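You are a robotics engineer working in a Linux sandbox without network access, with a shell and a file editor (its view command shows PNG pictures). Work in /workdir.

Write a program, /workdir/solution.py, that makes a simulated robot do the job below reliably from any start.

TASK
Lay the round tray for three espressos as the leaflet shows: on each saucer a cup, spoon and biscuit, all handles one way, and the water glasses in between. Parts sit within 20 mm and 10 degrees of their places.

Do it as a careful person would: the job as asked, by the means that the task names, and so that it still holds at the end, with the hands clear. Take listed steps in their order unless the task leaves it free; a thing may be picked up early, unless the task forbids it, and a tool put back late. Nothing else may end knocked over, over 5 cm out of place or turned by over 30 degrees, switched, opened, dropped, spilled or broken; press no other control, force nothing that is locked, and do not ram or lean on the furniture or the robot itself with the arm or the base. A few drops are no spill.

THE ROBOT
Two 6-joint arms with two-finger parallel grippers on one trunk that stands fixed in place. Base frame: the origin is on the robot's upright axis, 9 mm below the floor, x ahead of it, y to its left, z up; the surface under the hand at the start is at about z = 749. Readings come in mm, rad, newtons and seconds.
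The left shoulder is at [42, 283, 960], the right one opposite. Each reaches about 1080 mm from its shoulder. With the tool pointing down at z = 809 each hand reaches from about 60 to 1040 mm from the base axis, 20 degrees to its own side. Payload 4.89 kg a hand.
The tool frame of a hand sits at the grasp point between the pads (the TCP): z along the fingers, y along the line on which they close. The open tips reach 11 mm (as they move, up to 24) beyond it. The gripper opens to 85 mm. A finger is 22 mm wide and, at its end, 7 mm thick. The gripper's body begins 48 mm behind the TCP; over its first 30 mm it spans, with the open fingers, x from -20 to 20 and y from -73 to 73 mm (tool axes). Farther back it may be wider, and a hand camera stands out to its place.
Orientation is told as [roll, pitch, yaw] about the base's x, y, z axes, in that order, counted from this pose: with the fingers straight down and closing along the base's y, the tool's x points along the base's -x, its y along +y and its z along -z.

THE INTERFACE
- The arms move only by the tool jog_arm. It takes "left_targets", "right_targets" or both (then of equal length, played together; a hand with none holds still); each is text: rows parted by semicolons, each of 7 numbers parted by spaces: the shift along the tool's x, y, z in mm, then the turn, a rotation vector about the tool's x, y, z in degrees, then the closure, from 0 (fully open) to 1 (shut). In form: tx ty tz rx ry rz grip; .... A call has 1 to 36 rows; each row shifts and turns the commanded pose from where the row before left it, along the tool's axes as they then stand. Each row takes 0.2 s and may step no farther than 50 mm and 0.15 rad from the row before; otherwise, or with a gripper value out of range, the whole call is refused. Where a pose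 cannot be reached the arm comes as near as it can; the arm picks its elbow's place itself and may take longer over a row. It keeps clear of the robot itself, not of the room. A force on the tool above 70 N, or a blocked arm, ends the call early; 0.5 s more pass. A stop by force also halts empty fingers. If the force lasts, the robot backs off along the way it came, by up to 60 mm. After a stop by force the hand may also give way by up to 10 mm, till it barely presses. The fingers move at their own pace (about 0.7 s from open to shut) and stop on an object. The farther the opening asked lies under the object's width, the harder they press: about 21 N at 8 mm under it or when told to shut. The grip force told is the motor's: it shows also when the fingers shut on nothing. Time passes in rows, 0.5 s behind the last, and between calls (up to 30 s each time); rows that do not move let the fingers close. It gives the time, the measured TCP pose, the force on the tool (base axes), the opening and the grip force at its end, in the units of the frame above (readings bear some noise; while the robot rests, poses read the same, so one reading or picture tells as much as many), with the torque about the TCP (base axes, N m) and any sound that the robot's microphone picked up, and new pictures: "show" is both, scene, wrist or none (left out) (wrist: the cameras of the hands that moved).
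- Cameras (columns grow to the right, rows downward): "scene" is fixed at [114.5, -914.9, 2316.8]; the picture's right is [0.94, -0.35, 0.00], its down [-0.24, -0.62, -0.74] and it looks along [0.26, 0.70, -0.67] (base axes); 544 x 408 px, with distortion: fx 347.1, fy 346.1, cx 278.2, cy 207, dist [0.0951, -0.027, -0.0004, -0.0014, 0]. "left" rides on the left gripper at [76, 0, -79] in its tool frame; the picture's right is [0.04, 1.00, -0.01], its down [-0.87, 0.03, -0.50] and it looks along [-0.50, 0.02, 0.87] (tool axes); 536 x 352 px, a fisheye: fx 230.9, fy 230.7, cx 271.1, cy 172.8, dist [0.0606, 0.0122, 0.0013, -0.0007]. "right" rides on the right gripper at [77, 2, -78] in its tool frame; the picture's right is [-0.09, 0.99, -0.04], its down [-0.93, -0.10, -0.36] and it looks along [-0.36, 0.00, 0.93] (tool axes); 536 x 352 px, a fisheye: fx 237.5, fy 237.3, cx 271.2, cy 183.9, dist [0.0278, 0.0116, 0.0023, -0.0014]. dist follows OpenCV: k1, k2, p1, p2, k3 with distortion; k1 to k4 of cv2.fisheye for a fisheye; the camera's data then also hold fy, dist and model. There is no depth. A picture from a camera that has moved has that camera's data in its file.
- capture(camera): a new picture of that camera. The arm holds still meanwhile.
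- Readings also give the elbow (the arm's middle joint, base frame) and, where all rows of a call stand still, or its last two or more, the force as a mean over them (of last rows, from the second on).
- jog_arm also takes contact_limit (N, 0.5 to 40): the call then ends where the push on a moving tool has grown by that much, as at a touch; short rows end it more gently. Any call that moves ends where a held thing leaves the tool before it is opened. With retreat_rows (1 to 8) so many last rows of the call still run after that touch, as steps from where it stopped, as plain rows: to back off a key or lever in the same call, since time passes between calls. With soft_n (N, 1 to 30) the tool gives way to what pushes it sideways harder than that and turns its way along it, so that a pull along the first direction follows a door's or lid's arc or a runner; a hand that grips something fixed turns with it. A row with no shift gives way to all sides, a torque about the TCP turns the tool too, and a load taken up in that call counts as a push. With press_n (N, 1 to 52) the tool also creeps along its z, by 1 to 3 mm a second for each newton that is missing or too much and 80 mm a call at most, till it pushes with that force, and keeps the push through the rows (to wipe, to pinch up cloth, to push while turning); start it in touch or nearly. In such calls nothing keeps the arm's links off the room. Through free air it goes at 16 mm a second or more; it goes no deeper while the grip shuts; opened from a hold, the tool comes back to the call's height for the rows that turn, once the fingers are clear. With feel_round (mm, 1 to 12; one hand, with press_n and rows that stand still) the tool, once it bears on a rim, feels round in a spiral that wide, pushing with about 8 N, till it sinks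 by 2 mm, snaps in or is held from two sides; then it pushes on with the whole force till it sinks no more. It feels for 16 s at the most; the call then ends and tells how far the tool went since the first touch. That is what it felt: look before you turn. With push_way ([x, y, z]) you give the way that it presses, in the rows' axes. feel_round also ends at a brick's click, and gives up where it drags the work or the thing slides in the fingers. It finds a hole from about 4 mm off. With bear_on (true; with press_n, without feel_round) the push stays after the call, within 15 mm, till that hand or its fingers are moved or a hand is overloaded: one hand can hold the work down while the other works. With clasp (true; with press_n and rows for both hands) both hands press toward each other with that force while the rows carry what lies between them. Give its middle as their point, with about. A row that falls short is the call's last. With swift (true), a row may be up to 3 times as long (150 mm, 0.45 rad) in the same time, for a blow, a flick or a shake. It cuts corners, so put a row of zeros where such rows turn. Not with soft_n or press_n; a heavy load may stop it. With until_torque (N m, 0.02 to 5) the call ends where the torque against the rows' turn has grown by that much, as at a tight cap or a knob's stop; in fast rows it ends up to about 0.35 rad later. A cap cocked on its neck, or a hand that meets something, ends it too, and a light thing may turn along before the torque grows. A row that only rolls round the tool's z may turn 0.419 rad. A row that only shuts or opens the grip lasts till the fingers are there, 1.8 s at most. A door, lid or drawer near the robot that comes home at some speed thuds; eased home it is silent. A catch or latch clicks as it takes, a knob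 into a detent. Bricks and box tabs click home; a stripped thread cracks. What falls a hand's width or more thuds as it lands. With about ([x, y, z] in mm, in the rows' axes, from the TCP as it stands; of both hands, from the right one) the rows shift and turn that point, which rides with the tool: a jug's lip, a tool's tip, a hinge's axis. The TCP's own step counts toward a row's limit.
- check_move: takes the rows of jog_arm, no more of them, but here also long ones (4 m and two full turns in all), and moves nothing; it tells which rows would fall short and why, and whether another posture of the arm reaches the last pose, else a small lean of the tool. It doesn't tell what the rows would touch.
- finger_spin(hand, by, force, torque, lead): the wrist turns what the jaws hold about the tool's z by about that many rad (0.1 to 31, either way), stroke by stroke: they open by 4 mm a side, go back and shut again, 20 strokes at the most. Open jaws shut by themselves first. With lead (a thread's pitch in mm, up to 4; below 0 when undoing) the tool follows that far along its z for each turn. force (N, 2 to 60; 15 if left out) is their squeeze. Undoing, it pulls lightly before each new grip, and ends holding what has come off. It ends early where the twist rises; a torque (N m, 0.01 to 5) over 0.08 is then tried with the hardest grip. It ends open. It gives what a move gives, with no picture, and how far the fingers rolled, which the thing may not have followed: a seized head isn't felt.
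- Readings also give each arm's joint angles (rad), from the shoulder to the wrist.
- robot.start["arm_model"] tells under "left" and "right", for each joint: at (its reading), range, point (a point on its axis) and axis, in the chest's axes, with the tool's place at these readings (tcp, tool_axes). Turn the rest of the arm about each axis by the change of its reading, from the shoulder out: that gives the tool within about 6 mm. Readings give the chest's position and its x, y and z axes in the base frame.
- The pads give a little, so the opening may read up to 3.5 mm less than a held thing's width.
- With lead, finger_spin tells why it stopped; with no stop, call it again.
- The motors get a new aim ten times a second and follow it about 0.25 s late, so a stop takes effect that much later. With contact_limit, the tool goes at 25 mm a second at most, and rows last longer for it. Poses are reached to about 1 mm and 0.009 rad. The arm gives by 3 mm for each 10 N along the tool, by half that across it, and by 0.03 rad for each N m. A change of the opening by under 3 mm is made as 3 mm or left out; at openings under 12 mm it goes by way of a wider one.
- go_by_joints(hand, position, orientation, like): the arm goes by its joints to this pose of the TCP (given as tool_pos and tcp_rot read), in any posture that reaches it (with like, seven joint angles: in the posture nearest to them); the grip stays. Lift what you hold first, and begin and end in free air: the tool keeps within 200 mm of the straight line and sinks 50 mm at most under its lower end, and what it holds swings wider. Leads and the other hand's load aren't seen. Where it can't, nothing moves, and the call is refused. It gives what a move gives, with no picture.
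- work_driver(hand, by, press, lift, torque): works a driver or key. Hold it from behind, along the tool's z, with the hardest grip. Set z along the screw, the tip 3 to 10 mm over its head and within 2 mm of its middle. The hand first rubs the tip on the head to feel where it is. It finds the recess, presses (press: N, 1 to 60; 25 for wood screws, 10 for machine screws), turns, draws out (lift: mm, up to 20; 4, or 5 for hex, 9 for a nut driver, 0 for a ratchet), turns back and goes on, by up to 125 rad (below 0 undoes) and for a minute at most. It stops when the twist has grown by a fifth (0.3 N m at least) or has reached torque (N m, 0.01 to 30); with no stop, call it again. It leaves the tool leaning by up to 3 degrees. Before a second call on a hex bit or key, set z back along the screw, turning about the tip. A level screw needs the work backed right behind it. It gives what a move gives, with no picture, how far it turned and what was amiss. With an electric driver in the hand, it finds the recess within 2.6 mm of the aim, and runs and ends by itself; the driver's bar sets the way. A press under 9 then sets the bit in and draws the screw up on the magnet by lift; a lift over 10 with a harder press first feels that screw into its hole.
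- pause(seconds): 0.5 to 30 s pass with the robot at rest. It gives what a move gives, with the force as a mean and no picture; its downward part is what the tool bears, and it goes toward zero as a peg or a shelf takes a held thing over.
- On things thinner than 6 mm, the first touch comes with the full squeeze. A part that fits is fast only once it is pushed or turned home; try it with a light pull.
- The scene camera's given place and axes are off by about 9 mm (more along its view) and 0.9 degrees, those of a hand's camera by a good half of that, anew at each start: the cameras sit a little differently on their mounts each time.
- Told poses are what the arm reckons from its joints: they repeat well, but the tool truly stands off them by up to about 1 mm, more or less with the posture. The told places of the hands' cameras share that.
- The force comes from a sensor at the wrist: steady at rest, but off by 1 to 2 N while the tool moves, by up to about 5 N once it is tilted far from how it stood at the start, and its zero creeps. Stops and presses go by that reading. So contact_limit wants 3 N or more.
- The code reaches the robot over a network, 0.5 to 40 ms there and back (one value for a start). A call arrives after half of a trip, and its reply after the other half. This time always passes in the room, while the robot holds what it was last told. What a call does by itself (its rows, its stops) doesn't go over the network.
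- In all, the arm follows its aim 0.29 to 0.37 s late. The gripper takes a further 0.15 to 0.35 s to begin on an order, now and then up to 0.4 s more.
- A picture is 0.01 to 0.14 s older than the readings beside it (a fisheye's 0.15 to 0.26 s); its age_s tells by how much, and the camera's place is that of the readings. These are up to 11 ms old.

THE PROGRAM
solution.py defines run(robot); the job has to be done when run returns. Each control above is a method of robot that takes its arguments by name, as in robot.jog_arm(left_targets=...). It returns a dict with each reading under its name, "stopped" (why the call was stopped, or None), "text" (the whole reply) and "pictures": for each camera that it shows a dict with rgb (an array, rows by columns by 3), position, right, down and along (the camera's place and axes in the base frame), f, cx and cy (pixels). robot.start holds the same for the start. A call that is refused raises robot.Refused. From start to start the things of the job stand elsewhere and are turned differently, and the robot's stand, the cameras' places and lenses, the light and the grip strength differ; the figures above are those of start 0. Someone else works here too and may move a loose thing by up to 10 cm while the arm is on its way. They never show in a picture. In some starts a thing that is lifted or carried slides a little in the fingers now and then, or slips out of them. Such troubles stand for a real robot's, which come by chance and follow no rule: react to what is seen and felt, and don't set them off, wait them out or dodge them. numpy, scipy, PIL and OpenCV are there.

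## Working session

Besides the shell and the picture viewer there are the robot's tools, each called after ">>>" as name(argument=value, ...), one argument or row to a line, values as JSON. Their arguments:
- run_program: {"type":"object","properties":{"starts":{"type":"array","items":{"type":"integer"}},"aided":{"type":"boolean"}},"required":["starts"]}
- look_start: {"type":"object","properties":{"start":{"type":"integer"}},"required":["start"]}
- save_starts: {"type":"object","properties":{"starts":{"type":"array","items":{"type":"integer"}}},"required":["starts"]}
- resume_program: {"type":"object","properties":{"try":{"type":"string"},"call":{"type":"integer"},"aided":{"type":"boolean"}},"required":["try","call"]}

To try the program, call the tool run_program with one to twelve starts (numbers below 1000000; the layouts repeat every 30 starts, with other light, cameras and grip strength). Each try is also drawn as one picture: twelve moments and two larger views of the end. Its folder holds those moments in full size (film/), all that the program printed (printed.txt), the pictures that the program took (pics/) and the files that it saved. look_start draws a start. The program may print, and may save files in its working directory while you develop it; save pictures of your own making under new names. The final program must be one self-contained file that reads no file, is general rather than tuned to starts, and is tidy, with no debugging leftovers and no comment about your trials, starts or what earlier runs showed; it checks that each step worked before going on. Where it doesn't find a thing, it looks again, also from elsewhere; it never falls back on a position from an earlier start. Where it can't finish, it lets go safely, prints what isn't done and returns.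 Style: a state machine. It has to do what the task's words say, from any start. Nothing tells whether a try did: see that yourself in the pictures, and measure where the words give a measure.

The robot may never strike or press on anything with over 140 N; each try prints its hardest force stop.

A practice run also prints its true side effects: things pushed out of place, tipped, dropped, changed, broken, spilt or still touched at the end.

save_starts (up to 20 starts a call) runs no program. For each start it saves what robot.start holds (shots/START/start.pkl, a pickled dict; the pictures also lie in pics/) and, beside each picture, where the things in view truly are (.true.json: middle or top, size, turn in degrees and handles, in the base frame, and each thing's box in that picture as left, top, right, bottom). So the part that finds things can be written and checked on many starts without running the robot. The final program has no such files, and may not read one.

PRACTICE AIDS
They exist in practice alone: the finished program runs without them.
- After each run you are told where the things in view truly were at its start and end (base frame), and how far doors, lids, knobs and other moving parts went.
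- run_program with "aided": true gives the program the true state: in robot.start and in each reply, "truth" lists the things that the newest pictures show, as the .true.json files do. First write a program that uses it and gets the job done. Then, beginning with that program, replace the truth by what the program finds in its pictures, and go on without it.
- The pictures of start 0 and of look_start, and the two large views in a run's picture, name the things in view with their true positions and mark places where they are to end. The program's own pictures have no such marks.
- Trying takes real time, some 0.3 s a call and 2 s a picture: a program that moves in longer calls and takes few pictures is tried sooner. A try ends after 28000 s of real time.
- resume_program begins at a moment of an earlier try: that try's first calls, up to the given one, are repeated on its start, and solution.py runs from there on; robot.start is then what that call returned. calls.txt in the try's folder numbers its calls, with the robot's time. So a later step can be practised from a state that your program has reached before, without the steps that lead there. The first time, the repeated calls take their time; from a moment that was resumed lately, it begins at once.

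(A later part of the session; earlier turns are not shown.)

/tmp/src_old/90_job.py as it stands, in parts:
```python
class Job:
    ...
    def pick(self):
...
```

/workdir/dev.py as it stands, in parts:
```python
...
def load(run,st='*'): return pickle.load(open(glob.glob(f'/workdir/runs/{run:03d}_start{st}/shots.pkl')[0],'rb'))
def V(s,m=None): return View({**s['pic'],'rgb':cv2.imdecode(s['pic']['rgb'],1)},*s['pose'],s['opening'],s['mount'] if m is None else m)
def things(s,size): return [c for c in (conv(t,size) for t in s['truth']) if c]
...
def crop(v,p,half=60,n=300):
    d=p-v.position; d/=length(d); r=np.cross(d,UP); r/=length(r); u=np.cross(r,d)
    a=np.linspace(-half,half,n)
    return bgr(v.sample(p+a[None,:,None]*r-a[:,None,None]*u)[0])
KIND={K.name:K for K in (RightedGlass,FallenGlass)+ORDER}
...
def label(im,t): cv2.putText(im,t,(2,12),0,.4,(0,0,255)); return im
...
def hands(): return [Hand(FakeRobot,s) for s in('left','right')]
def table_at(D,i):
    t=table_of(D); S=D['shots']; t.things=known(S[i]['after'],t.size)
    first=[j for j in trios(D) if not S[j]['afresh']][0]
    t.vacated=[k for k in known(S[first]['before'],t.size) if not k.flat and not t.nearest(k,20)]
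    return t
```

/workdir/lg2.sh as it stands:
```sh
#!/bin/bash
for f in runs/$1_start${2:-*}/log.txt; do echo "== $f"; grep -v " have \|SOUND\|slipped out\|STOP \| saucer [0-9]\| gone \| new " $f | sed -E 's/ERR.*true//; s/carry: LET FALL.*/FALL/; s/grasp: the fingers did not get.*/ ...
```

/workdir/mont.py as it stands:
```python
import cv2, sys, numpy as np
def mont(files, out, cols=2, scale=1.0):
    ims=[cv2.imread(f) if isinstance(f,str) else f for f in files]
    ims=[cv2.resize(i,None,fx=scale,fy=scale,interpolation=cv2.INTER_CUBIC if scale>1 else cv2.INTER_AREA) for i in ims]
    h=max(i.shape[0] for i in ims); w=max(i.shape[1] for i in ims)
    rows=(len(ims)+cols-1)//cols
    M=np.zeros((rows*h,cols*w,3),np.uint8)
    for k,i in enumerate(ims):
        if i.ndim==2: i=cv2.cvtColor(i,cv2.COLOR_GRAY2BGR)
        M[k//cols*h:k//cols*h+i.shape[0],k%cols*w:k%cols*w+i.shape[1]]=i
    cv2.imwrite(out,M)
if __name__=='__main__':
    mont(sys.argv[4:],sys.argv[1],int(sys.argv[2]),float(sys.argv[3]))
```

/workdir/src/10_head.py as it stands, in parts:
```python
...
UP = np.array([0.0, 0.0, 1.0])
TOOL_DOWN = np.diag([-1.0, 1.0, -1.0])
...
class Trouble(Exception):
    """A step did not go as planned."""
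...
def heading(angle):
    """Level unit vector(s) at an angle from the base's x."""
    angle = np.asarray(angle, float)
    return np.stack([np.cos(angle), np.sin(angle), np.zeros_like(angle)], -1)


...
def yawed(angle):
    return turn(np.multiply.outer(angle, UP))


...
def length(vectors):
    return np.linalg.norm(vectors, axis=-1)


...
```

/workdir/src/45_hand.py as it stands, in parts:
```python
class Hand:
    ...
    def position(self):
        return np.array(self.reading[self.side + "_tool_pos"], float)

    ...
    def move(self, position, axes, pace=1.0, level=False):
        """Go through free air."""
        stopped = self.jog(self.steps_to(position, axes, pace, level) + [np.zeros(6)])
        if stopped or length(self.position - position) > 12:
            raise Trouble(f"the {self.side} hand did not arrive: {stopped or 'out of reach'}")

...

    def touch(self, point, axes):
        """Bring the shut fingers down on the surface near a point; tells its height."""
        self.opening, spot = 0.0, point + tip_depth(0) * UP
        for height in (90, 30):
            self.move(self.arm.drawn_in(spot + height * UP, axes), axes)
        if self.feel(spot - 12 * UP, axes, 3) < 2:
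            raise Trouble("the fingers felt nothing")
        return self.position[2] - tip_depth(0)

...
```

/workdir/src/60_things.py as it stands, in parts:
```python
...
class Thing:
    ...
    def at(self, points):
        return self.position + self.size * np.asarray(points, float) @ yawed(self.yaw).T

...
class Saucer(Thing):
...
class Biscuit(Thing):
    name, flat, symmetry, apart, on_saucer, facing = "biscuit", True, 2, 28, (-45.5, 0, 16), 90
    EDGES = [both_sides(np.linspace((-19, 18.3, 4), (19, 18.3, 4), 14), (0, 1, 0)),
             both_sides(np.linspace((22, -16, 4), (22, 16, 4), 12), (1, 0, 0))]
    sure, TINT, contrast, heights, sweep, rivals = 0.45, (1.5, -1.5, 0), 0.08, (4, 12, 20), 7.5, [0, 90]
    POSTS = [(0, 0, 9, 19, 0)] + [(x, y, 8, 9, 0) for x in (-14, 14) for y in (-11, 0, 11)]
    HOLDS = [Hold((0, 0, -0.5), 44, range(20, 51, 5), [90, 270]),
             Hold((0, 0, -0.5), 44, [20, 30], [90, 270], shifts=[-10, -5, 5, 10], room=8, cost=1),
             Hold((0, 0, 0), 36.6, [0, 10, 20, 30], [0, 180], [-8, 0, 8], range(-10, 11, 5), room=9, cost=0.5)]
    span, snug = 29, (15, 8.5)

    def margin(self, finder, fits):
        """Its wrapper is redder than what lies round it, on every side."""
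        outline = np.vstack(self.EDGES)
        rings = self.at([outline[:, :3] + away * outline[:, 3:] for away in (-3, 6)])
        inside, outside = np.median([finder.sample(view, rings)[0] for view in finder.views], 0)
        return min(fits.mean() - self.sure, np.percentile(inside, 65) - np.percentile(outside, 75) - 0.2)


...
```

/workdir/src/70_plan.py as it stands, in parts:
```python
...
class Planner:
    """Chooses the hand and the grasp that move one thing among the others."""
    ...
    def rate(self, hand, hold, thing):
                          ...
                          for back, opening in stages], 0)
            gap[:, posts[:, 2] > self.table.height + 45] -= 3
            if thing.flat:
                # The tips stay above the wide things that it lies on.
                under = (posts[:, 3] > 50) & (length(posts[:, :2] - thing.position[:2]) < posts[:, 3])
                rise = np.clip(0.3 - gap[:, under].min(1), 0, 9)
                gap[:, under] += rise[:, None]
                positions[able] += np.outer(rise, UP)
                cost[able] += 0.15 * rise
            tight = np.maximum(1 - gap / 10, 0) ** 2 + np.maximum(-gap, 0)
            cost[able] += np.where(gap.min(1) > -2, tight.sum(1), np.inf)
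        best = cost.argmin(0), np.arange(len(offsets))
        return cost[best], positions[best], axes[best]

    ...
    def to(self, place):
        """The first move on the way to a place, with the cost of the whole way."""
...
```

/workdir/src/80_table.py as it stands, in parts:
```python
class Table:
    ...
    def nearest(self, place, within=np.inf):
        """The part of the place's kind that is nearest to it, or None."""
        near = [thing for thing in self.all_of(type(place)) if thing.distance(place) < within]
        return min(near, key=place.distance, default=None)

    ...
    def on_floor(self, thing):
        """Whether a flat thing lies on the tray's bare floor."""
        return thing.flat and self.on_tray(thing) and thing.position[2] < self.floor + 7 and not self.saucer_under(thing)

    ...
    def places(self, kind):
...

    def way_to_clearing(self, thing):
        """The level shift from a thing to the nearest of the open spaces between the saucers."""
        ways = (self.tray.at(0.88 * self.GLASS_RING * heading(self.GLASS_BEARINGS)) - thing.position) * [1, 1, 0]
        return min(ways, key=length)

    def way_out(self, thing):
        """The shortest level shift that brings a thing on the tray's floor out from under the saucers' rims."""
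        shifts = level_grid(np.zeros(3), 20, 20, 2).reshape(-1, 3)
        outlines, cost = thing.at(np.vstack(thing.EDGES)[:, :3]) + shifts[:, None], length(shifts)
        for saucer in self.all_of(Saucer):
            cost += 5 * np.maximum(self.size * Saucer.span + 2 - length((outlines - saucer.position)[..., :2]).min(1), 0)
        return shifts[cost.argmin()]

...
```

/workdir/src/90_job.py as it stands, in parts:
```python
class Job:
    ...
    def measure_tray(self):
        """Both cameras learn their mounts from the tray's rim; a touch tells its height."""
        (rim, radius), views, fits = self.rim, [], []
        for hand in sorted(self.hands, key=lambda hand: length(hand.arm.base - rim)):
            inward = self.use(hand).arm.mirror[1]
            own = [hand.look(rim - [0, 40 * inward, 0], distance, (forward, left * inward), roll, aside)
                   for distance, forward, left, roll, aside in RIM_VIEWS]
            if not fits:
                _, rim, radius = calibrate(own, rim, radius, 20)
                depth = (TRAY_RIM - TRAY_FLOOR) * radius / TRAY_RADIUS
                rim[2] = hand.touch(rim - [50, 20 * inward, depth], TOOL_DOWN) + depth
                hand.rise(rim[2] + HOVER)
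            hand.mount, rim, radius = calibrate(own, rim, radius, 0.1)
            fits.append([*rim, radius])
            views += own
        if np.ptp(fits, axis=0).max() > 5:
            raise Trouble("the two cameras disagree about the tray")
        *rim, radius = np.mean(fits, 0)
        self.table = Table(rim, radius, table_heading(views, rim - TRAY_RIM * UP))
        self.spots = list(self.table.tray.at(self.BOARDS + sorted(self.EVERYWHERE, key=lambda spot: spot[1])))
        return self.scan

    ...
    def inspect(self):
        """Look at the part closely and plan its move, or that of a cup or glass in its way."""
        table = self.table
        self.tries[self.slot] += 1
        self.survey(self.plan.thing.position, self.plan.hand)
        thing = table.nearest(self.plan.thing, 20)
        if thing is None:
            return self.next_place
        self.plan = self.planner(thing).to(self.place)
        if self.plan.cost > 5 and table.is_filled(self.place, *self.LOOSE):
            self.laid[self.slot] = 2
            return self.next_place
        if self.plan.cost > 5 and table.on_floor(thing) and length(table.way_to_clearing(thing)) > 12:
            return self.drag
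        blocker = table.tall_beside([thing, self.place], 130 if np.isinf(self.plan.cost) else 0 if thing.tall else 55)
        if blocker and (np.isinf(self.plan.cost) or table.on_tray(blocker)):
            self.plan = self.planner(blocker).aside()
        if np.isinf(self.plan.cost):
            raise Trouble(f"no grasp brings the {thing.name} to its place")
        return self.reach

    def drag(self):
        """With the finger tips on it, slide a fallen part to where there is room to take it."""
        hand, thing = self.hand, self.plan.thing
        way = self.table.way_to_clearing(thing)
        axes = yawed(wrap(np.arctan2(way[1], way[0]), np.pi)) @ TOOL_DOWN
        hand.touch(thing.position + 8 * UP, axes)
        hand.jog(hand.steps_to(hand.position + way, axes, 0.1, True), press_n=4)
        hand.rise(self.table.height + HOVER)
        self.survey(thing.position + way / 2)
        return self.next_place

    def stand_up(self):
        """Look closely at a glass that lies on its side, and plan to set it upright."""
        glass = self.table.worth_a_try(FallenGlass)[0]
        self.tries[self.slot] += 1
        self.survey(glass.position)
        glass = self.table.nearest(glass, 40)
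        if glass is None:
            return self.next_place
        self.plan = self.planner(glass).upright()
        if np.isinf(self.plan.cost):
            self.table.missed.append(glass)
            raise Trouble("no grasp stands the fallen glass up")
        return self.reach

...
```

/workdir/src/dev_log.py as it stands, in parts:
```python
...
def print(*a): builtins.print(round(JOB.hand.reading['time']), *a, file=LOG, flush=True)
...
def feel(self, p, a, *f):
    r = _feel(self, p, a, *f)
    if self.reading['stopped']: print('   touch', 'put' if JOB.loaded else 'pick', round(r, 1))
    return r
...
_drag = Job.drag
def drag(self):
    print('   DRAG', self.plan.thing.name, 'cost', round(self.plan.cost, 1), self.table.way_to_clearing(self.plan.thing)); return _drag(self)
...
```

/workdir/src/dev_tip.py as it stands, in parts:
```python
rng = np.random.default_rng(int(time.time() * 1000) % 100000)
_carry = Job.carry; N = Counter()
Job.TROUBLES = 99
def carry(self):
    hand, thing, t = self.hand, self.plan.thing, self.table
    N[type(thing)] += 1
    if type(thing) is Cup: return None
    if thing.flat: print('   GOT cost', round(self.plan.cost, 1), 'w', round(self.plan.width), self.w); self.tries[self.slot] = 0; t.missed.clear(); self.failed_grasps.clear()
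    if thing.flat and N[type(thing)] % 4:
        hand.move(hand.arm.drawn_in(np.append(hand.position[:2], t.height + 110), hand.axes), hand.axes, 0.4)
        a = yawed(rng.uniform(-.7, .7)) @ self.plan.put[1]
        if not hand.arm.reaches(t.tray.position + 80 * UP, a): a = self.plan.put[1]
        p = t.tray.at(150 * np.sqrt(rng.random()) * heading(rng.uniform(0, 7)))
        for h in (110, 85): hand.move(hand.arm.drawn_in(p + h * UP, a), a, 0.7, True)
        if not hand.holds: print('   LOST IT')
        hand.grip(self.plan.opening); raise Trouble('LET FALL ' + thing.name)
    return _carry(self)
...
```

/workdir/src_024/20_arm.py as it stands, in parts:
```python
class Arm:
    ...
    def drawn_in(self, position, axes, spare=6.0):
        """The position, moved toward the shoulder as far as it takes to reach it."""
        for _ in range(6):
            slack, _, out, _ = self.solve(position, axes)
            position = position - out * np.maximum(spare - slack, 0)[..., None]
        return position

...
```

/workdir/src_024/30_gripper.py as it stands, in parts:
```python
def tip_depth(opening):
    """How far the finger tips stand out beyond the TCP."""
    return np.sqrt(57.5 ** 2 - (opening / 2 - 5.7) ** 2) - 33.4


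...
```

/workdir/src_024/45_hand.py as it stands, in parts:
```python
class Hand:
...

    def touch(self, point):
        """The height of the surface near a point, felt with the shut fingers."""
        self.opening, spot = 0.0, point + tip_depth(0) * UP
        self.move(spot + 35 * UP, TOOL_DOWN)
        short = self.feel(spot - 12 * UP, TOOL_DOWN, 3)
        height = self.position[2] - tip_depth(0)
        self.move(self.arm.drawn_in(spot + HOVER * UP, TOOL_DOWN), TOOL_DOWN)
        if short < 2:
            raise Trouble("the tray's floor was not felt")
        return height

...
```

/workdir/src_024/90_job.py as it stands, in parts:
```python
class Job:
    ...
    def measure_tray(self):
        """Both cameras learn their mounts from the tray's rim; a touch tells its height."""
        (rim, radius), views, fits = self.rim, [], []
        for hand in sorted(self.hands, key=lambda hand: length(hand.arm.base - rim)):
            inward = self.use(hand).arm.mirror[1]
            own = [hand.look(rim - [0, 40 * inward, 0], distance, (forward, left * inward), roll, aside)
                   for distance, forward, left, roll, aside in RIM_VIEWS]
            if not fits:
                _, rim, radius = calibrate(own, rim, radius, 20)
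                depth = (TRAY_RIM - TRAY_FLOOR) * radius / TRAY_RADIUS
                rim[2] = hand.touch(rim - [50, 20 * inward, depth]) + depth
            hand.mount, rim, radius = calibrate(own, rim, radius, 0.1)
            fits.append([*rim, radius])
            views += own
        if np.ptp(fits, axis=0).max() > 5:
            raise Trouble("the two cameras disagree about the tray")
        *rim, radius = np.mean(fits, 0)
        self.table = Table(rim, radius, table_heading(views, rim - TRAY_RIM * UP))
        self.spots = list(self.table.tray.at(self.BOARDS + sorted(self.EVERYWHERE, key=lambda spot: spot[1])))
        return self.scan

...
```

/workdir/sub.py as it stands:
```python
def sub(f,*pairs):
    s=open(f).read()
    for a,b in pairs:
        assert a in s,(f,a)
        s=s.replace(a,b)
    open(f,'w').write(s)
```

```bash
cd /workdir && ./lg2.sh 026
```

```text
== runs/026_start209/log.txt
touch pick 9.4;SW 22 spoon 0.09 [-4.4 5.4 -9.3] 5.9;touch pick 4.6;GOT cost 1.1 w 6 -0.4;FALL;AT 60 r 129 s 70 z 12 dz -1 tilt 1;GOT cost 1.3 w 6 0.7;FALL;SW 64 spoon 0.02 [3.2 64 -13] -177;SW 67 spoon -0.03 [3.6 64 -13] -177;AT 67 r 101 s 60 z 13 dz 0 tilt 23;GOT cost 2.0 w 6 1.1;FALL;touch pick 3.5;touch pick 4.4;GOT cost 1.9 w 6 1.9;spoon 0 right cost 1.9 w 1.9 [-1.4 0.5 -0.1] 0.8;touch pick 3.5;GOT cost 2.6 w 6 2.2;FALL;AT 100 r 112 s 88 z -1 dz 1 tilt 0;GOT cost 3.3 w 6 -0.4;FALL;AT 107 r 88 s 6 z 12 dz 1 tilt 3;GOT cost 1.8 w 6 -0.4;FALL;AT 114 r 115 s 35 z 13 dz -1 tilt 5;GOT cost 2.5 w 6 0.0;spoon 1 right cost 2.5 w 0.0 [-9.9 -3.6 -2.1] 8.8;AT 121 r 77 s 32 z 14 dz 1 tilt 15;GOT cost 1.7 w 6 0.0;FALL;SW 128 spoon 0.14 [0.6 -1. -9.3] -0.7;DRAG spoon cost inf [-48 24 -0. ];AT 134 r 128 s 76 z 9 dz -1 tilt 21;GOT cost 3.7 w 6 0.0;FALL;SW 141 spoon 0.02 [3.8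 0.2 -14] 3.0;AT 144 r 123 s 34 z 15 dz 0 tilt 13;GOT cost 6.7 w 6 2.2;FALL;AT 151 r 140 s 52 z 16 dz -3 tilt 15;changed 154 spoon;AT 158 r 140 s 52 z 16 dz -1 tilt 15;changed 161 spoon;AT 165 r 140 s 52 z 16 dz -1 tilt 15;MISS;AT 171 r 121 s 32 z 13 dz 0 tilt 5;MISS;AT 178 r 121 s 33 z 13 dz 0 tilt 5;MISS;AT 185 r 122 s 33 z 13 dz 0 tilt 5;MISS;AT 192 r 123 s 34 z 13 dz 1 tilt 5;MISS;AT 199 r 122 s 34 z 13 dz -2 tilt 5;MISS;SW 203 spoon 0.0 [0.3 -0.9 -7.1] -0.1;AT 206 r 123 s 34 z 13 dz 1 tilt 5;MISS;AT 213 r 124 s 35 z 13 dz 0 tilt 5;MISS;SW 217 spoon -0.02 [0.4 -1.5 -7.4] -1.2;AT 220 r 124 s 35 z 13 dz 1 tilt 5;MISS;AT 227 r 123 s 34 z 13 dz 1 tilt 5;MISS;SW 231 spoon 0.04 [-1.9 -0.8 -0.9] -4.6;SW 234 spoon 0.08 [-1.5 -0.5 2.7] -3.9;AT 234 r 123 s 34 z 13 dz 2 tilt 5;MISS;SW 238 spoon 0.08 [-1.9 -0.6 4.2] -3.6;SW 241 spoon 0.03 [-2.6 -0.5 0.8] -4.2;AT 241 r 123 s 34 z 13 dz 2 tilt 5;MISS;SW 245 spoon 0.07 [-2.2 -1.3 -2.2] -3.8;AT 248 r 123 s 34 z 13 dz 0 tilt 5;MISS;AT 255 r 121 s 32 z 13 dz 0 tilt 5;MISS;SW 262 spoon 0.03 [0.5 -1.3 -6.3] -0.9;AT 262 r 121 s 32 z 13 dz 0 tilt 5;MISS;AT 269 r 136 s 48 z 14 dz 0 tilt 16;MISS;inspect: no grasp brings the spoon to its place;inspect: no grasp brings the spoon to its place;inspect: no grasp brings the spoon to its place;inspect: no grasp brings the spoon to its place;inspect: no grasp brings the spoon to its place;inspect: no grasp brings the spoon to its place;inspect: no grasp brings the spoon to its place;inspect: no grasp brings the spoon to its place;inspect: no grasp brings the spoon to its place;inspect: no grasp brings the spoon to its place;inspect: no grasp brings the spoon to its place;inspect: no grasp brings the spoon to its place;inspect: no grasp brings the spoon to its place;inspect: no grasp brings the spoon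 to its place;inspect: no grasp brings the spoon to its place;inspect: no grasp brings the spoon to its place;inspect: no grasp brings the spoon to its place;inspect: no grasp brings the spoon to its place;inspect: no grasp brings the spoon to its place;inspect: no grasp brings the spoon to its place;inspect: no grasp brings the spoon to its place;inspect: no grasp brings the spoon to its place;inspect: no grasp brings the spoon to its place;inspect: no grasp brings the spoon to its place;GOT cost 1.4 w 44 -0.2;FALL;SW 426 spoon -0.09 [-3.1 -0.7 6.8] -5.7;AT 426 r 88 s 29 z 12 dz -1 tilt 6;MISS;SW 430 spoon -0.12 [-9.3 -3. 16] -11;SW 433 spoon -0.12 [-9. -3. 16] -11;AT 433 r 90 s 31 z 12 dz 0 tilt 8;MISS;SW 437 spoon -0.12 [-10 -3.5 18] -11;SW 440 spoon -0.12 [-9.7 -3.5 18] -11;AT 440 r 91 s 33 z 12 dz 0 tilt 9;MISS;SW 444 spoon -0.12 [-8.6 -3.1 15] -11;SW 447 spoon -0.12 [-9.2 -3.1 16] -11;AT 447 r 92 s 34 z 13 dz -1 tilt 10;MISS;SW 451 spoon -0.11 [-9.6 -3.2 17] -10;SW 454 spoon -0.11 [-8.9 -2.4 15] -11;AT 454 r 91 s 34 z 13 dz -2 tilt 10;MISS;SW 458 spoon -0.11 [-9.1 -2.9 16] -11;SW 461 spoon -0.16 [-10 -2.2 17] -10;AT 461 r 90 s 35 z 13 dz -1 tilt 10;MISS;SW 465 spoon -0.12 [-9. -2.2 15] -11;SW 468 spoon -0.11 [-9.4 -3. 18] -11;AT 468 r 92 s 36 z 13 dz -2 tilt 11;MISS;SW 472 spoon -0.08 [-10 -3.3 18] -10;SW 475 spoon -0.1 [-9. -2.5 16] -12;AT 475 r 91 s 33 z 12 dz -1 tilt 9;MISS;SW 479 spoon -0.11 [-9.2 -2.7 17 ] -12;SW 482 spoon -0.13 [-10 -2.7 20 ] -10;AT 482 r 91 s 34 z 13 dz -1 tilt 10;MISS;SW 486 spoon 0.07 [-0.1 0.9 0.1] 3.8;SW 486 spoon -0.13 [-9.4 -2.5 16] -11;SW 489 spoon -0.11 [-9. -2.9 17] -11;AT 489 r 92 s 34 z 13 dz -2 tilt 10;MISS;SW 493 spoon -0.11 [0.4 0.1 -0.3] 3.8;SW 493 spoon -0.1 [-9.7 -3. 17] -10;SW 496 spoon -0.09 [-9.5 -3. 18] -11;AT 496 r 93 s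 34 z 13 dz -2 tilt 9;MISS;SW 500 spoon -0.09 [-9. -3. 16] -10;SW 500 spoon -0.13 [1.2 -2. -1.8] 3.5;SW 503 spoon -0.12 [-8.2 -2.2 14 ] -12;SW 503 spoon -0.15 [1.2 -2.2 -0.7] 3.8;AT 503 r 94 s 35 z 13 dz -2 tilt 11;GOT cost 5.2 w 44 -0.2;FALL;AT 510 r 50 s 46 z 14 dz 0 tilt 15;MISS;AT 517 r 52 s 45 z 14 dz -1 tilt 15;MISS;AT 524 r 54 s 42 z 13 dz 1 tilt 13;MISS;GOT cost 1.5 w 44 -0.2;FALL;SW 535 biscuit 0.15 [0.2 -2.1 -5.3] -0.6;SW 538 biscuit 0.21 [0.7 -0.5 2.5] -5.5;AT 538 r 56 s 41 z 13 dz 0 tilt 13;MISS;SW 542 bis

== runs/026_start216/log.txt
touch pick 12;touch pick 3.9;GOT cost 1.0 w 7 -0.3;FALL;AT 60 r 44 s 52 z 15 dz 2 tilt 6;MISS;AT 67 r 44 s 52 z 15 dz -4 tilt 6;GOT cost 2.0 w 7 1.9;FALL;AT 74 r 35 s 61 z 14 dz 2 tilt 23;GOT cost 2.0 w 7 -0.3;FALL;AT 81 r 49 s 81 z 16 dz -1 tilt 4;GOT cost 1.5 w 7 -0.3;spoon 0 right cost 1.5 w -0.3 [-1.6 -0.4 -0.2] 0.4;touch pick 4.7;GOT cost 1.5 w 7 1.5;FALL;GOT cost 2.5 w 7 0.1;FALL;SW 103 spoon 0.02 [-2.1 -1.2 -5.5] -0.9;SW 106 spoon 0.03 [-2.2 -0.4 -5.5] -1.4;AT 106 r 4 s 91 z 6 dz -6 tilt 169;GOT cost 2.4 w 7 -0.3;FALL;AT 113 r 97 s 10 z 13 dz -1 tilt 2;GOT cost 1.8 w 7 -0.3;spoon 1 right cost 1.8 w -0.3 [-3.5 1.2 -1.2] 0.4;SW 129 spoon 0.01 [-9.4 -3.5 10] -1.1;AT 132 r 80 s 38 z 16 dz 1 tilt 10;GOT cost 1.5 w 7 -0.3;FALL;SW 232 spoon 0.07 [3.3 -2.5 -15] -0.1;AT 235 r 135 s 40 z 17 dz 0 tilt 13;GOT cost 1.8 w 7 -0.3;FALL;SW 245 spoon -0.02 [0.3 -0.6 -0.5] 4.0;AT 245 r 118 s 83 z 1 dz -1 tilt 43;GOT cost 4.2 w 7 -3.6;carry: the right hand did not arrive: stopped in row 7 (right hand): the held thing left the tool;AT 255 r 122 s 87 z 0 dz 0 tilt 0;GOT cost 3.2 w 7 -0.3;spoon 0 right cost 3.2 w -0.3 [-1.6 0.6 -0.2] 1.4;GOT cost 1.4 w 45 0.0;FALL;AT 647 r 84 s 15 z 12 dz -1 tilt 0;MISS;AT 654 r 83 s 15 z 12 dz -1 tilt 0;GOT cost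 3.1 w 45 0.0;carry: the right hand did not arrive: stopped in row 20 (right hand): the held thing left the tool;AT 661 r 100 s 52 z 16 dz 0 tilt 16;GOT cost 2.9 w 45 -0.4;FALL;SW 668 biscuit 0.17 [0.7 2.1 -4.5] 0.7;AT 668 r 97 s 87 z 5 dz -5 tilt 25;GOT cost 3.5 w 37 0.2;biscuit 0 right cost 3.5 w 0.2 CROSS [1.6 1.1 -2.7] -0.6;GOT cost 1.3 w 45 0.0;FALL;SW 679 biscuit 0.09 [1. 5.8 4.3] 2.4;SW 682 biscuit 0.12 [0.3 3.2 -4.5] 0.8;AT 682 r 73 s 83 z 5 dz -5 tilt 24;GOT cost 3.8 w 37 0.5;FALL;AT 689 r 98 s 32 z 13 dz -1 tilt 6;MISS;SW 696 spoon 0.05 [-0.2 -3.7 -4.5] 1.9;AT 696 r 128 s 34 z 15 dz 0 tilt 14;GOT cost 2.1 w 7 0.4;FALL;SW 703 spoon 0.07 [0.5 -2.6 -8.5] 0.5;DRAG spoon cost inf [-66 51 -0. ];touch pick 13;SW 706 spoon -0.18 [-3.9 -0.9 0.5] -7.1;SW 709 spoon -0.18 [-3.6 -0.5 0.5] -6.4;DRAG spoon cost inf [-67 45 -0. ];touch pick 12;SW 712 spoon -0.22 [-2.4 -1. 2.5] -4.0;SW 715 spoon -0.2 [-1.8 -1.6 2.5] -4.4;DRAG spoon cost inf [-67 46 -0. ];touch pick 13;SW 721 spoon -0.2 [-3.2 -1.6 2.5] -7.0;DRAG spoon cost inf [-66 46 -0. ];touch pick 9.0;DRAG spoon cost inf [-67 45 -0. ];touch pick 8.5;DRAG spoon cost inf [-67 45 -0. ];touch pick 8.6;SW 739 spoon -0.18 [-3.8 -1.6 2.5] -6.5;DRAG spoon cost inf [-65 45 -0. ];touch pick 8.7;SW 745 spoon -0.19 [-1.9 -1.9 2.5] -5.1;DRAG spoon cost inf [-66 46 -0. ];touch pick 9.0;SW 751 spoon -0.18 [-1.7 -0.8 2.5] -5.2;DRAG spoon cost inf [-66 44 -0. ];touch pick 8.7;SW 757 spoon -0.19 [-1.2 -1.4 2.5] -3.8;DRAG spoon cost inf [-67 44 -0. ];touch pick 8.5;DRAG spoon cost inf [-67 44 -0. ];touch pick 8.5;DRAG spoon cost inf [-67 44 -0. ];touch pick 8.8;SW 775 spoon -0.19 [-1.5 -1.1 2.5] -3.6;DRAG spoon cost inf [-67 44 -0. ];touch pick 8.7;DRAG spoon cost inf [-67 43 -0. ];touch pick 8.7;AT 787 r 83 s 25 z 12 dz 1 tilt 4;MISS;AT 794 r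 80 s 28 z 13 dz -1 tilt 4;touch pick 1.2;MISS;AT 801 r 80 s 28 z 13 dz 0 tilt 4;MISS;AT 808 r 81 s 30 z 13 dz -1 tilt 5;MISS;AT 815 r 80 s 30 z 13 dz -2 tilt 6;MISS;AT 822 r 81 s 28 z 13 dz 0 tilt 5;MISS;AT 829 r 81 s 30 z 13 dz -1 tilt 6;MISS;AT 836 r 81 s 31 z 13 dz -1 tilt 6;MISS;AT 843 r 84 s 30 z 13 dz 1 tilt 4;touch pick 1.4;MISS;AT 850 r 83 s 33 z 13 dz 1 tilt 8;MISS;AT 857 r 84 s 35 z 13 dz 0 tilt 7;MISS;AT 864 r 84 s 37 z 14 dz -2 tilt 10;GOT cost 3.2 w 45 -0.4;FALL;AT 871 r 114 s 30 z 13 dz -1 tilt 5;GOT cost 2.9 w 45 0.0;biscuit 0 right cost 2.9 w 0.0 [-0.8 0.2 -1.7] 0.4;AT 878 r 124 s 34 z 14 dz -1 tilt 9;MISS;AT 885 r 122 s 34 z 13 dz -1 tilt 10;MISS;AT 892 r 83 s 49 z 15 dz -1 tilt 14;GOT cost 3.0 w 45 0.0;FALL;AT 899 r 125 s 36 z 14 dz -1 tilt 8;GOT cost 2.8 w 45 0.0;FALL;SW 903 biscuit 0.09 [0.6 -0.3 -11] -1.1;AT 906 r 129 s 94 z 0 dz 0 tilt 180;MISS;AT 913 r 124 s 91 z 0 dz 0 tilt 180;GOT cost 3.0 w 45 0.0;FALL;SW 917 biscuit 0.02 [1.6 -0.6 -11] -80;SW 920 biscuit 0.02 [3. -1.3 -11] -80;AT 920 r 118 s 23 z 12 dz -1 tilt 178;MISS;SW 924 biscuit 0.0 [1.3 -0.1 -11] -80;SW 924 spoon 0.01 [-1.8 -10 0.5] -3.5;SW 927 biscuit 0.02 [1.6 1.5 -11] -81;SW 927 spoon -0.04 [1.2 -6. 0.5] -0.5;AT 927 r 117 s 22 z 12 dz -1 tilt 178;MISS;SW 931 biscuit 0.03 [0.9 -0.3 -11] -80;SW 931 spoon -0.01 [-0.3 -7. 0.5] -4.2;SW 934 biscuit 0.02 [-0.2 1.1 -11] -80;SW 934 spoon -0.02 [-0.4 -6.2 0.5] -3.5;AT 934 r 116 s 22 z 12 dz -1 tilt 179;GOT cost 3.5 w 37 0.5;biscuit 0 right cost 3.5 w 0.5 CROSS [1.1 1.4 -1.7] -0.6;AT 941 r 138 s 73 z 12 dz -4 tilt 35;MISS;SW 945 biscuit 0.11 [-1.6 -2.4 -10] 4.5;SW 948 biscuit 0.06 [-2.2 -2.4 -10] 4.8;AT 948 r 136 s 71 z 11 dz -11 tilt 35;touch pick 4.2;MISS;SW 955 biscuit 0.19 [0.3 -1.3 -9.5] 2.1;AT 955 r 136 s 76 z 10 dz -10 tilt 30;changed 958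 biscuit;SW 959 biscuit 0.18 [-0.9 -1.8 -9.5] 2.7;AT 962 r 136 s 76 z 10 dz -2 tilt 30;MISS;SW 966 biscuit 0.24 [-0.2 -0.8 -5.5] 1.4;GOT cost 2.9 w 
```

```bash
cd /workdir && grep -h "DRAG biscuit" -A2 runs/026*/log.txt | cut -c1-90 | head -12; cat > t38.py <<'E'
from dev import *
ims=[]; H=hands()
for st,ii in ((209,(165,192,276,426)),(216,(703,787,920,948))):
    D=load(26,st); S=D['shots']
    for i in ii:
        c=np.append(S[i]['target'][:2],D['tray'][0][2]+18); ims.append(label(crop(V(S[i]),c,75,280),f'{st} {i}'))
        if S[i+3]['tag']=='hover':
            t=table_at(D,i); K=KIND[S[i+3]['kind']]; k=t.nearest(K(c,0,1)); b=min([x for x in things(S[i],t.size) if type(x) is K],key=k.distance)
            p=Planner(H,t,k,[]).to(t.places(K)[0]); print(st,i,k.name,p.width,round(p.cost,1),'tip',(p.pick[0]+tip_depth(p.width)*p.pick[1][:,2]-b.position)@yawed(b.yaw),'z',57*p.pick[1][:,2]@yawed(b.yaw),'saucer',(t.nearest(Saucer(c,0,1)).position-b.position)@yawed(b.yaw),round(k.pitch,2),b.t['foot_top_z']-b.position[2])
mont(ims,'v/a.png',4)
E
python t38.py
```

```text
209 192 spoon 6.458158987925006 14.4 tip [-39.2   1.9  18.7] z [-39.  -24.2 -33.7] saucer [ 18.5  28.9 -13.3] -0.01 [-3.5 14.5]
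209 426 biscuit 43.71676853364619 3.2 tip [0.5 6.2 6.3] z [ -9.4  15.2 -54.1] saucer [ 26.6  12.6 -11.2] 0.0 [-2.5 11.5]
216 787 biscuit 44.75889170284624 4.2 tip [-0.9 -6.1  6.4] z [ 10.1 -15.7 -53.9] saucer [-24.1  -9.9 -11.2] 0.0 [-0.5 10.5]
216 920 biscuit 44.75889170284624 3.2 tip [-0.3  5.9  8.1] z [ -0.2  19.5 -53.6] saucer [ 18.3  13.7 -11.9] 0.0 [-0.5  9.5]
216 948 biscuit 37.23125991645846 8.6 tip [12.8 -0.4  0.6] z [ 19.4   1.6 -53.6] saucer [-69.3 -27.1 -10.1] 0.0 [-14.5  24.5]
```

View /workdir/v/a.png

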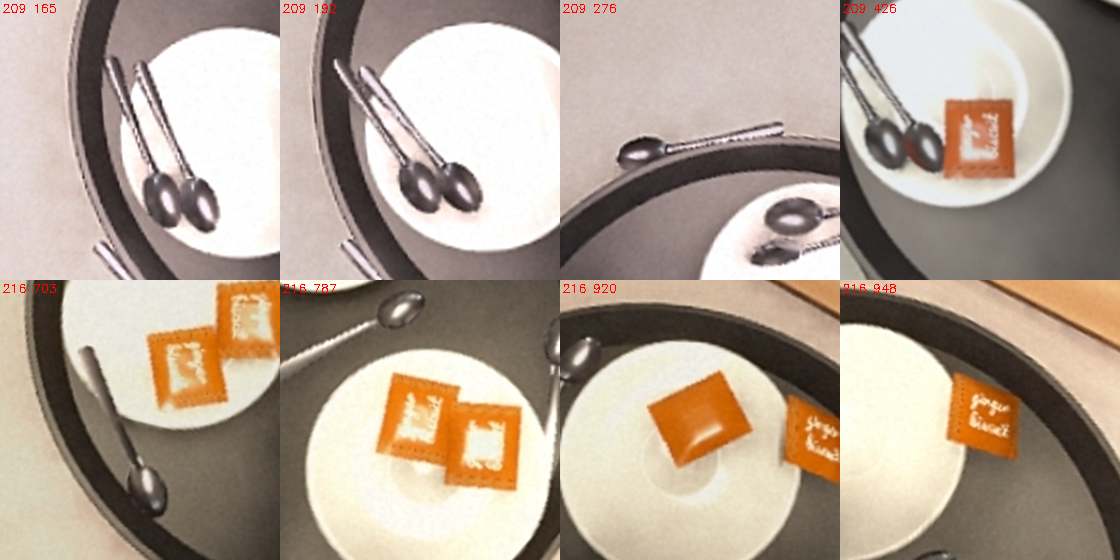

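```bash
cd /workdir && python - <<'E'
from sub import sub
sub('src/60_things.py',("range(20, 51, 5), [90, 270]),","range(20, 51, 5), [90, 270], cost=1),"),("room=8, cost=1)","room=8, cost=2)"),("room=9, cost=0.5)","room=9)"))
sub('src/70_plan.py',("0.15 * rise","0.2 * rise"))
sub('src/90_job.py',("        if self.plan.cost > 5 and table.on_floor(thing) and length(table.way_to_clearing(thing)) > 12:",
"        hemmed_in = isinstance(thing, Biscuit) and table.on_floor(thing) and length(table.way_to_clearing(thing)) > 12\n        if hemmed_in and self.plan.cost > 6:"),("slide a fallen part","slide a fallen biscuit"))
sub('src/dev_tip.py',("thing.flat and N[type(thing)] % 4:","type(thing) is Biscuit and N[type(thing)] % 4 and N[Biscuit] < 12:"),
("t.tray.at(150 * np.sqrt(rng.random()) * heading(rng.uniform(0, 7)))","t.tray.at(rng.uniform(0, 90) * heading(rng.choice(t.GLASS_BEARINGS))) if N[Biscuit] % 4 < 3 else self.place.position + [rng.uniform(0, 30), rng.uniform(-30, 30), -25]"),("(110, 85)","(110, 70)"),("Job.TROUBLES = 99","Job.TROUBLES = 28"))
E
./build.sh src/dev_log.py src/dev_tip.py
```

```text
(no output)
```

>>> run_program(
  starts=[216,209],
  aided=true,
)

```text
start 216: the program ran to its end; ended at 2309 s after 1082 calls; force stops 2, the hardest at 70 N; side effects: trio cup is still touched; picture: runs/027_start216/film.png
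truly, at the start (base frame, mm): round bar tray middle [791.0, -171.0, 762.0], turned -88.0 degrees; small saucer middle [763.0, 229.0, 767.0], turned -41.0 degrees; demitasse cup middle [914.0, -408.0, 786.0], turned -2.0 degrees; demitasse spoon middle [684.0, -463.0, 770.0], turned 77.0 degrees; wrapped ginger biscuit middle [688.0, -575.0, 773.0], turned 90.0 degrees; small water glass middle [830.0, -430.0, 797.0], turned 19.0 degrees; small saucer middle [844.0, 85.0, 767.0], turned -67.0 degrees; demitasse cup middle [915.0, -487.0, 786.0], turned -160.0 degrees; demitasse spoon middle [728.0, -448.0, 772.0], turned 90.0 degrees; wrapped ginger biscuit middle [742.0, -575.0, 773.0], turned 90.0 degrees; small water glass middle [815.0, -506.0, 797.0], turned -79.0 degrees; small saucer middle [955.0, 198.0, 767.0], turned 45.0 degrees; demitasse cup middle [935.0, -571.0, 786.0], turned 137.0 degrees; demitasse spoon middle [761.0, -451.0, 772.0], turned 84.0 degrees; wrapped ginger biscuit middle [796.0, -575.0, 773.0], turned 90.0 degrees; small water glass middle [952.0, 89.0, 796.0], turned 131.0 degrees
truly, at the end (base frame, mm): round bar tray middle [792.0, -170.0, 762.0], turned -88.0 degrees; small saucer middle [883.0, -191.0, 763.0], turned -84.0 degrees; demitasse cup middle [914.0, -408.0, 786.0], turned -2.0 degrees; demitasse spoon middle [796.0, -98.0, 776.0], turned 74.0 degrees; wrapped ginger biscuit middle [688.0, -575.0, 773.0], turned 90.0 degrees; small water glass middle [830.0, -430.0, 797.0], turned 19.0 degrees; small saucer middle [758.0, -84.0, 763.0], turned -25.0 degrees; demitasse cup middle [915.0, -487.0, 786.0], turned -160.0 degrees; demitasse spoon middle [921.0, -203.0, 776.0], turned 74.0 degrees; wrapped ginger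 biscuit middle [799.0, -165.0, 758.0], turned -98.0 degrees; small water glass middle [815.0, -506.0, 797.0], turned -79.0 degrees; small saucer middle [727.0, -237.0, 763.0], turned 53.0 degrees; demitasse cup middle [934.0, -572.0, 787.0], turned 137.0 degrees; demitasse spoon middle [763.0, -252.0, 775.0], turned 75.0 degrees; wrapped ginger biscuit middle [796.0, -575.0, 773.0], turned 90.0 degrees; small water glass middle [952.0, 89.0, 796.0], turned 131.0 degrees

start 209: the program ran to its end; ended at 2135 s after 1051 calls; force stops 0; side effects: trio cup is still touched; picture: runs/027_start209/film.png
truly, at the start (base frame, mm): round bar tray middle [785.0, -89.0, 746.0], turned -105.0 degrees; small saucer middle [726.0, 321.0, 752.0], turned 8.0 degrees; demitasse cup middle [966.0, -353.0, 770.0], turned 49.0 degrees; demitasse spoon middle [706.0, -341.0, 756.0], turned 86.0 degrees; wrapped ginger biscuit middle [677.0, -463.0, 756.0], turned -106.0 degrees; small water glass middle [857.0, -333.0, 780.0], turned 124.0 degrees; small saucer middle [827.0, 211.0, 752.0], turned 103.0 degrees; demitasse cup middle [957.0, -454.0, 770.0], turned -67.0 degrees; demitasse spoon middle [744.0, -375.0, 753.0], turned 65.0 degrees; wrapped ginger biscuit middle [735.0, -477.0, 756.0], turned 79.0 degrees; small water glass middle [877.0, -404.0, 780.0], turned -75.0 degrees; small saucer middle [949.0, 306.0, 752.0], turned 24.0 degrees; demitasse cup middle [928.0, -545.0, 770.0], turned -129.0 degrees; demitasse spoon middle [797.0, -383.0, 754.0], turned 84.0 degrees; wrapped ginger biscuit middle [794.0, -490.0, 756.0], turned 77.0 degrees; small water glass middle [940.0, 177.0, 779.0], turned 144.0 degrees
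truly, at the end (base frame, mm): round bar tray middle [785.0, -90.0, 746.0], turned -105.0 degrees; small saucer middle [757.0, 1.0, 747.0], turned -14.0 degrees; demitasse cup middle [966.0, -353.0, 770.0], turned 49.0 degrees; demitasse spoon middle [910.0, -118.0, 759.0], turned 82.0 degrees; wrapped ginger biscuit middle [800.0, -118.0, 743.0], turned -125.0 degrees; small water glass middle [857.0, -333.0, 780.0], turned 124.0 degrees; small saucer middle [875.0, -106.0, 747.0], turned 87.0 degrees; demitasse cup middle [957.0, -454.0, 770.0], turned -67.0 degrees; demitasse spoon middle [795.0, -9.0, 760.0], turned 80.0 degrees; wrapped ginger biscuit middle [735.0, -477.0, 756.0], turned 79.0 degrees; small water glass middle [877.0, -404.0, 780.0], turned -75.0 degrees; small saucer middle [728.0, -164.0, 747.0], turned 26.0 degrees; demitasse cup middle [928.0, -545.0, 770.0], turned -129.0 degrees; demitasse spoon middle [765.0, -173.0, 760.0], turned 79.0 degrees; wrapped ginger biscuit middle [794.0, -490.0, 756.0], turned 77.0 degrees; small water glass middle [940.0, 176.0, 779.0], turned 144.0 degrees
```

```bash
cd /workdir && sed -i 's/ gone \\| new /& \\|SEEN WRONG.*spoon/; s/new  \\/new \\/' lg2.sh; ./lg2.sh 027 '*' 3000
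```

```text
== runs/027_start209/log.txt
touch pick 10;SW 19 glass 0.25 [-2.8 -2.2 3.9] 0.0;touch pick 3.5;GOT cost 1.0 w 6 -0.4;spoon 0 right cost 1.0 w -0.4 [-3.4 -2.7 -1. ] 2.8;touch pick 4.0;touch pick 3.1;GOT cost 2.0 w 6 2.2;spoon 1 right cost 2.0 w 2.2 [-0.2 0.4 -0. ] -0.2;touch pick 4.0;GOT cost 2.6 w 6 2.2;spoon 2 right cost 2.6 w 2.2 [-0.9 1. -0. ] -1.2;GOT cost 3.4 w 44 -0.3;FALL;AT 93 r 74 s 87 z 0 dz 0 tilt 0;GOT cost 3.1 w 36 0.4;FALL;SW 100 biscuit -0.07 [-0.1 3. -12] 2.6;AT 100 r 95 s 33 z 13 dz 2 tilt 12;GOT cost 2.0 w 6 -0.4;spoon 2 left cost 2.0 w -0.4 [-1.9 0.6 -0. ] -0.2;DRAG biscuit cost inf [25 -72 -0. ];touch pick 13;DRAG biscuit cost inf [25 -72 -0. ];touch pick 12;DRAG biscuit cost inf [25 -72 -0. ];touch pick 12;DRAG biscuit cost inf [25 -71 -0. ];touch pick 13;DRAG biscuit cost inf [25 -72 -0. ];touch pick 13;DRAG biscuit cost inf [24 -71 -0. ];touch pick 13;DRAG biscuit cost inf [25 -71 -0. ];touch pick 13;DRAG biscuit cost inf [24 -71 -0. ];touch pick 12;DRAG biscuit cost inf [25 -71 -0. ];touch pick 12;DRAG biscuit cost inf [25 -71 -0. ];touch pick 13;DRAG biscuit cost inf [24 -71 -0. ];touch pick 13;DRAG biscuit cost inf [25 -71 -0. ];touch pick 13;DRAG biscuit cost inf [24 -71 -0. ];touch pick 12;DRAG biscuit cost inf [24 -71 -0. ];touch pick 12;DRAG biscuit cost inf [24 -71 -0. ];touch pick 13;DRAG biscuit cost inf [24 -71 -0. ];touch pick 13;DRAG biscuit cost inf [24 -71 -0. ];touch pick 12;DRAG biscuit cost inf [24 -71 -0. ];touch pick 12;DRAG biscuit cost inf [24 -71 -0. ];touch pick 13;DRAG biscuit cost inf [24 -70 -0. ];touch pick 12;DRAG biscuit cost inf [24 -71 -0. ];touch pick 12;DRAG biscuit cost inf [24 -71 -0. ];touch pick 13;DRAG biscuit cost inf [24 -71 -0. ];touch pick 12;DRAG biscuit cost inf [24 -70 -0. ];touch pick 13;DRAG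 biscuit cost inf [24 -70 -0. ];touch pick 13;DRAG biscuit cost inf [24 -70 -0. ];touch pick 13;DRAG biscuit cost inf [24 -70 -0. ];touch pick 12;DRAG biscuit cost inf [24 -70 -0. ];touch pick 13;DRAG biscuit cost inf [24 -70 -0. ];touch pick 12;DRAG biscuit cost inf [24 -70 -0. ];touch pick 12;DRAG biscuit cost inf [24 -70 -0. ];touch pick 13;DRAG biscuit cost inf [24 -70 -0. ];touch pick 13;DRAG biscuit cost inf [24 -70 -0. ];touch pick 12;DRAG biscuit cost inf [24 -70 -0. ];touch pick 13;DRAG biscuit cost inf [24 -70 -0. ];touch pick 12;DRAG biscuit cost inf [24 -69 -0. ];touch pick 12;DRAG biscuit cost inf [24 -70 -0. ];touch pick 12;DRAG biscuit cost inf [24 -69 -0. ];touch pick 13;DRAG biscuit cost inf [24 -69 -0. ];touch pick 13;DRAG biscuit cost inf [24 -69 -0. ];touch pick 13;DRAG biscuit cost inf [23 -69 -0. ];touch pick 13;DRAG biscuit cost inf [23 -69 -0. ];touch pick 12;Not done: the biscuit is missing or out of place at 3 of its 3 places.;Not done: the cup is missing or out of place at 3 of its 3 places.;Not done: the glass is missing or out of place at 3 of its 3 places.;END cpu 514 heading -8.8;

== runs/027_start216/log.txt
touch pick 12;SW 22 cup 0.24 [-2.7 -0.7 0.6] -145;touch pick 4.5;GOT cost 1.1 w 7 -0.3;spoon 0 right cost 1.1 w -0.3 [-1.9 0.2 0.1] 0.2;touch pick 4.9;GOT cost 1.7 w 7 1.9;spoon 1 right cost 1.7 w 1.9 [-1.2 0.4 0.1] 1.2;GOT cost 2.6 w 7 -3.6;spoon 2 right cost 2.6 w -3.6 [-10 -0.6 -2.9] 18;AT 78 r 88 s 32 z 14 dz 1 tilt 10;GOT cost 1.8 w 7 -0.3;spoon 2 right cost 1.8 w -0.3 [-1.5 -0.8 -0.9] 1.2;GOT cost 3.4 w 45 -0.0;FALL;SW 89 biscuit 0.17 [-0.8 2.4 -4.9] -0.8;SW 92 biscuit 0.16 [-1.1 2.3 -4.9] -0.8;AT 92 r 75 s 84 z 5 dz -5 tilt 24;changed 95 biscuit;SW 96 biscuit 0.16 [-1.5 2.4 -4.9] -2.1;SW 99 biscuit 0.15 [-1.7 1.8 -4.9] -0.9;AT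 99 r 75 s 85 z 5 dz -5 tilt 24;changed 102 biscuit;SW 103 biscuit 0.15 [-1.3 2. -4.9] -2.2;SW 106 biscuit 0.15 [-1.5 2. -4.9] -1.6;AT 106 r 75 s 85 z 5 dz -5 tilt 24;GOT cost 4.1 w 37 0.4;FALL;DRAG biscuit cost inf [67 77 -0. ];touch pick 13;DRAG biscuit cost inf [66 77 -0. ];touch pick 13;DRAG biscuit cost inf [67 78 -0.];touch pick 13;DRAG biscuit cost inf [66 78 -0. ];touch pick 13;DRAG biscuit cost inf [67 78 -0. ];touch pick 13;DRAG biscuit cost inf [67 78 -0. ];touch pick 13;DRAG biscuit cost inf [67 78 -0. ];touch pick 13;DRAG biscuit cost inf [67 77 -0. ];touch pick 13;DRAG biscuit cost inf [67 77 -0. ];touch pick 13;DRAG biscuit cost inf [68 77 -0. ];touch pick 13;DRAG biscuit cost inf [68 77 -0. ];touch pick 13;DRAG biscuit cost inf [68 77 -0. ];touch pick 13;DRAG biscuit cost inf [70 76 -0. ];touch pick 13;DRAG biscuit cost inf [68 76 -0. ];touch pick 13;DRAG biscuit cost inf [69 76 -0. ];touch pick 13;DRAG biscuit cost 15 [69 76 -0. ];AT 208 r 88 s 42 z 15 dz -1 tilt 15;GOT cost 2.5 w 7 -0.3;spoon 1 left cost 2.5 w -0.3 [-1.1 0.4 0.1] 0.2;DRAG biscuit cost 9.0 [69 75 -0. ];touch pick 13;DRAG biscuit cost 10 [68 75 -0. ];touch pick 13;DRAG biscuit cost 10 [68 75 -0. ];touch pick 13;DRAG biscuit cost 11 [67 75 -0. ];touch pick 13;DRAG biscuit cost 12 [67 75 -0. ];touch pick 13;DRAG biscuit cost 10 [68 75 -0. ];touch pick 13;DRAG biscuit cost 11 [67 74 -0. ];touch pick 13;DRAG biscuit cost 10 [67 74 -0. ];touch pick 13;DRAG biscuit cost 11 [67 74 -0. ];touch pick 13;DRAG biscuit cost 11 [67 74 -0. ];touch pick 13;DRAG biscuit cost 11 [66 74 -0. ];touch pick 13;DRAG biscuit cost 11 [67 73 -0. ];touch pick 13;DRAG biscuit cost 11 [67 73 -0. ];touch pick 13;DRAG biscuit cost 11 [67 73 -0. ];touch pick 13;DRAG biscuit cost 11 [67 73 -0. ];touch pick 13;DRAG biscuit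 cost 12 [66 73 -0. ];touch pick 13;DRAG biscuit cost 12 [66 73 -0. ];touch pick 13;DRAG biscuit cost 12 [66 73 -0. ];touch pick 13;DRAG biscuit cost 12 [66 73 -0.];touch pick 13;DRAG biscuit cost inf [65 72 -0. ];touch pick 13;DRAG biscuit cost 12 [66 72 -0. ];touch pick 13;DRAG biscuit cost 11 [66 73 -0. ];touch pick 13;DRAG biscuit cost 11 [66 73 -0. ];touch pick 13;DRAG biscuit cost inf [66 73 -0. ];touch pick 13;DRAG biscuit cost 11 [66 72 -0. ];touch pick 13;DRAG biscuit cost 10 [67 72 -0. ];touch pick 13;Not done: the biscuit is missing or out o
```

```bash
cd /workdir; grep -B2 -A2 "STOP\|SOUND" runs/027_start216/log.txt | cut -c1-200 | head -24; python - <<'E'
from sub import sub
s=open('src/90_job.py').read()
a=s.index('    def drag('); b=s.index('    def stand_up('); s=s[:a]+s[b:]
a=s.index('        hemmed_in = '); b=s.index('        blocker = table.tall'); s=s[:a]+s[b:]
open('src/90_job.py','w').write(s)
s=open('src/80_table.py').read()
a=s.index('    def way_to_clearing('); b=s.index('    def way_out('); s=s[:a]+s[b:]
open('src/80_table.py','w').write(s)
s=open('src/dev_log.py').read(); open('src/dev_log.py','w').write(s[:s.index('_drag = ')])
sub('src/45_hand.py',("def touch(self, point, axes):","def touch(self, point):"),("""        for height in (90, 30):
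            self.move(self.arm.drawn_in(spot + height * UP, axes), axes)
        if self.feel(spot - 12 * UP, axes, 3) < 2:
            raise Trouble("the fingers felt nothing")""","""        self.move(spot + 35 * UP, TOOL_DOWN)
        if self.feel(spot - 12 * UP, TOOL_DOWN, 3) < 2:
            raise Trouble("the fingers felt nothing")"""))
sub('src/90_job.py',("depth], TOOL_DOWN) + depth","depth]) + depth"))
E
```

```text
1664    DRAG biscuit cost 11.1 [67.8 74.2 -0. ]
1675    touch pick 13.3
1677    STOP stopped in row 5 (right hand): the force on the tool passed its limit at 70 N (the readings are from after the stop); the commanded pose is now the me
1693    DRAG biscuit cost 11.2 [67.6 74.3 -0. ]
1707    touch pick 13.2
--
1804    DRAG biscuit cost 11.7 [67.  73.5 -0. ]
1816    touch pick 13.4
1817    STOP stopped in row 4 (right hand): the force on the tool passed its limit at 70 N (the readings are from after the stop); the commanded pose is now the me
1834    DRAG biscuit cost 11.9 [67.  73.5 -0. ]
1846    touch pick 13.5
```

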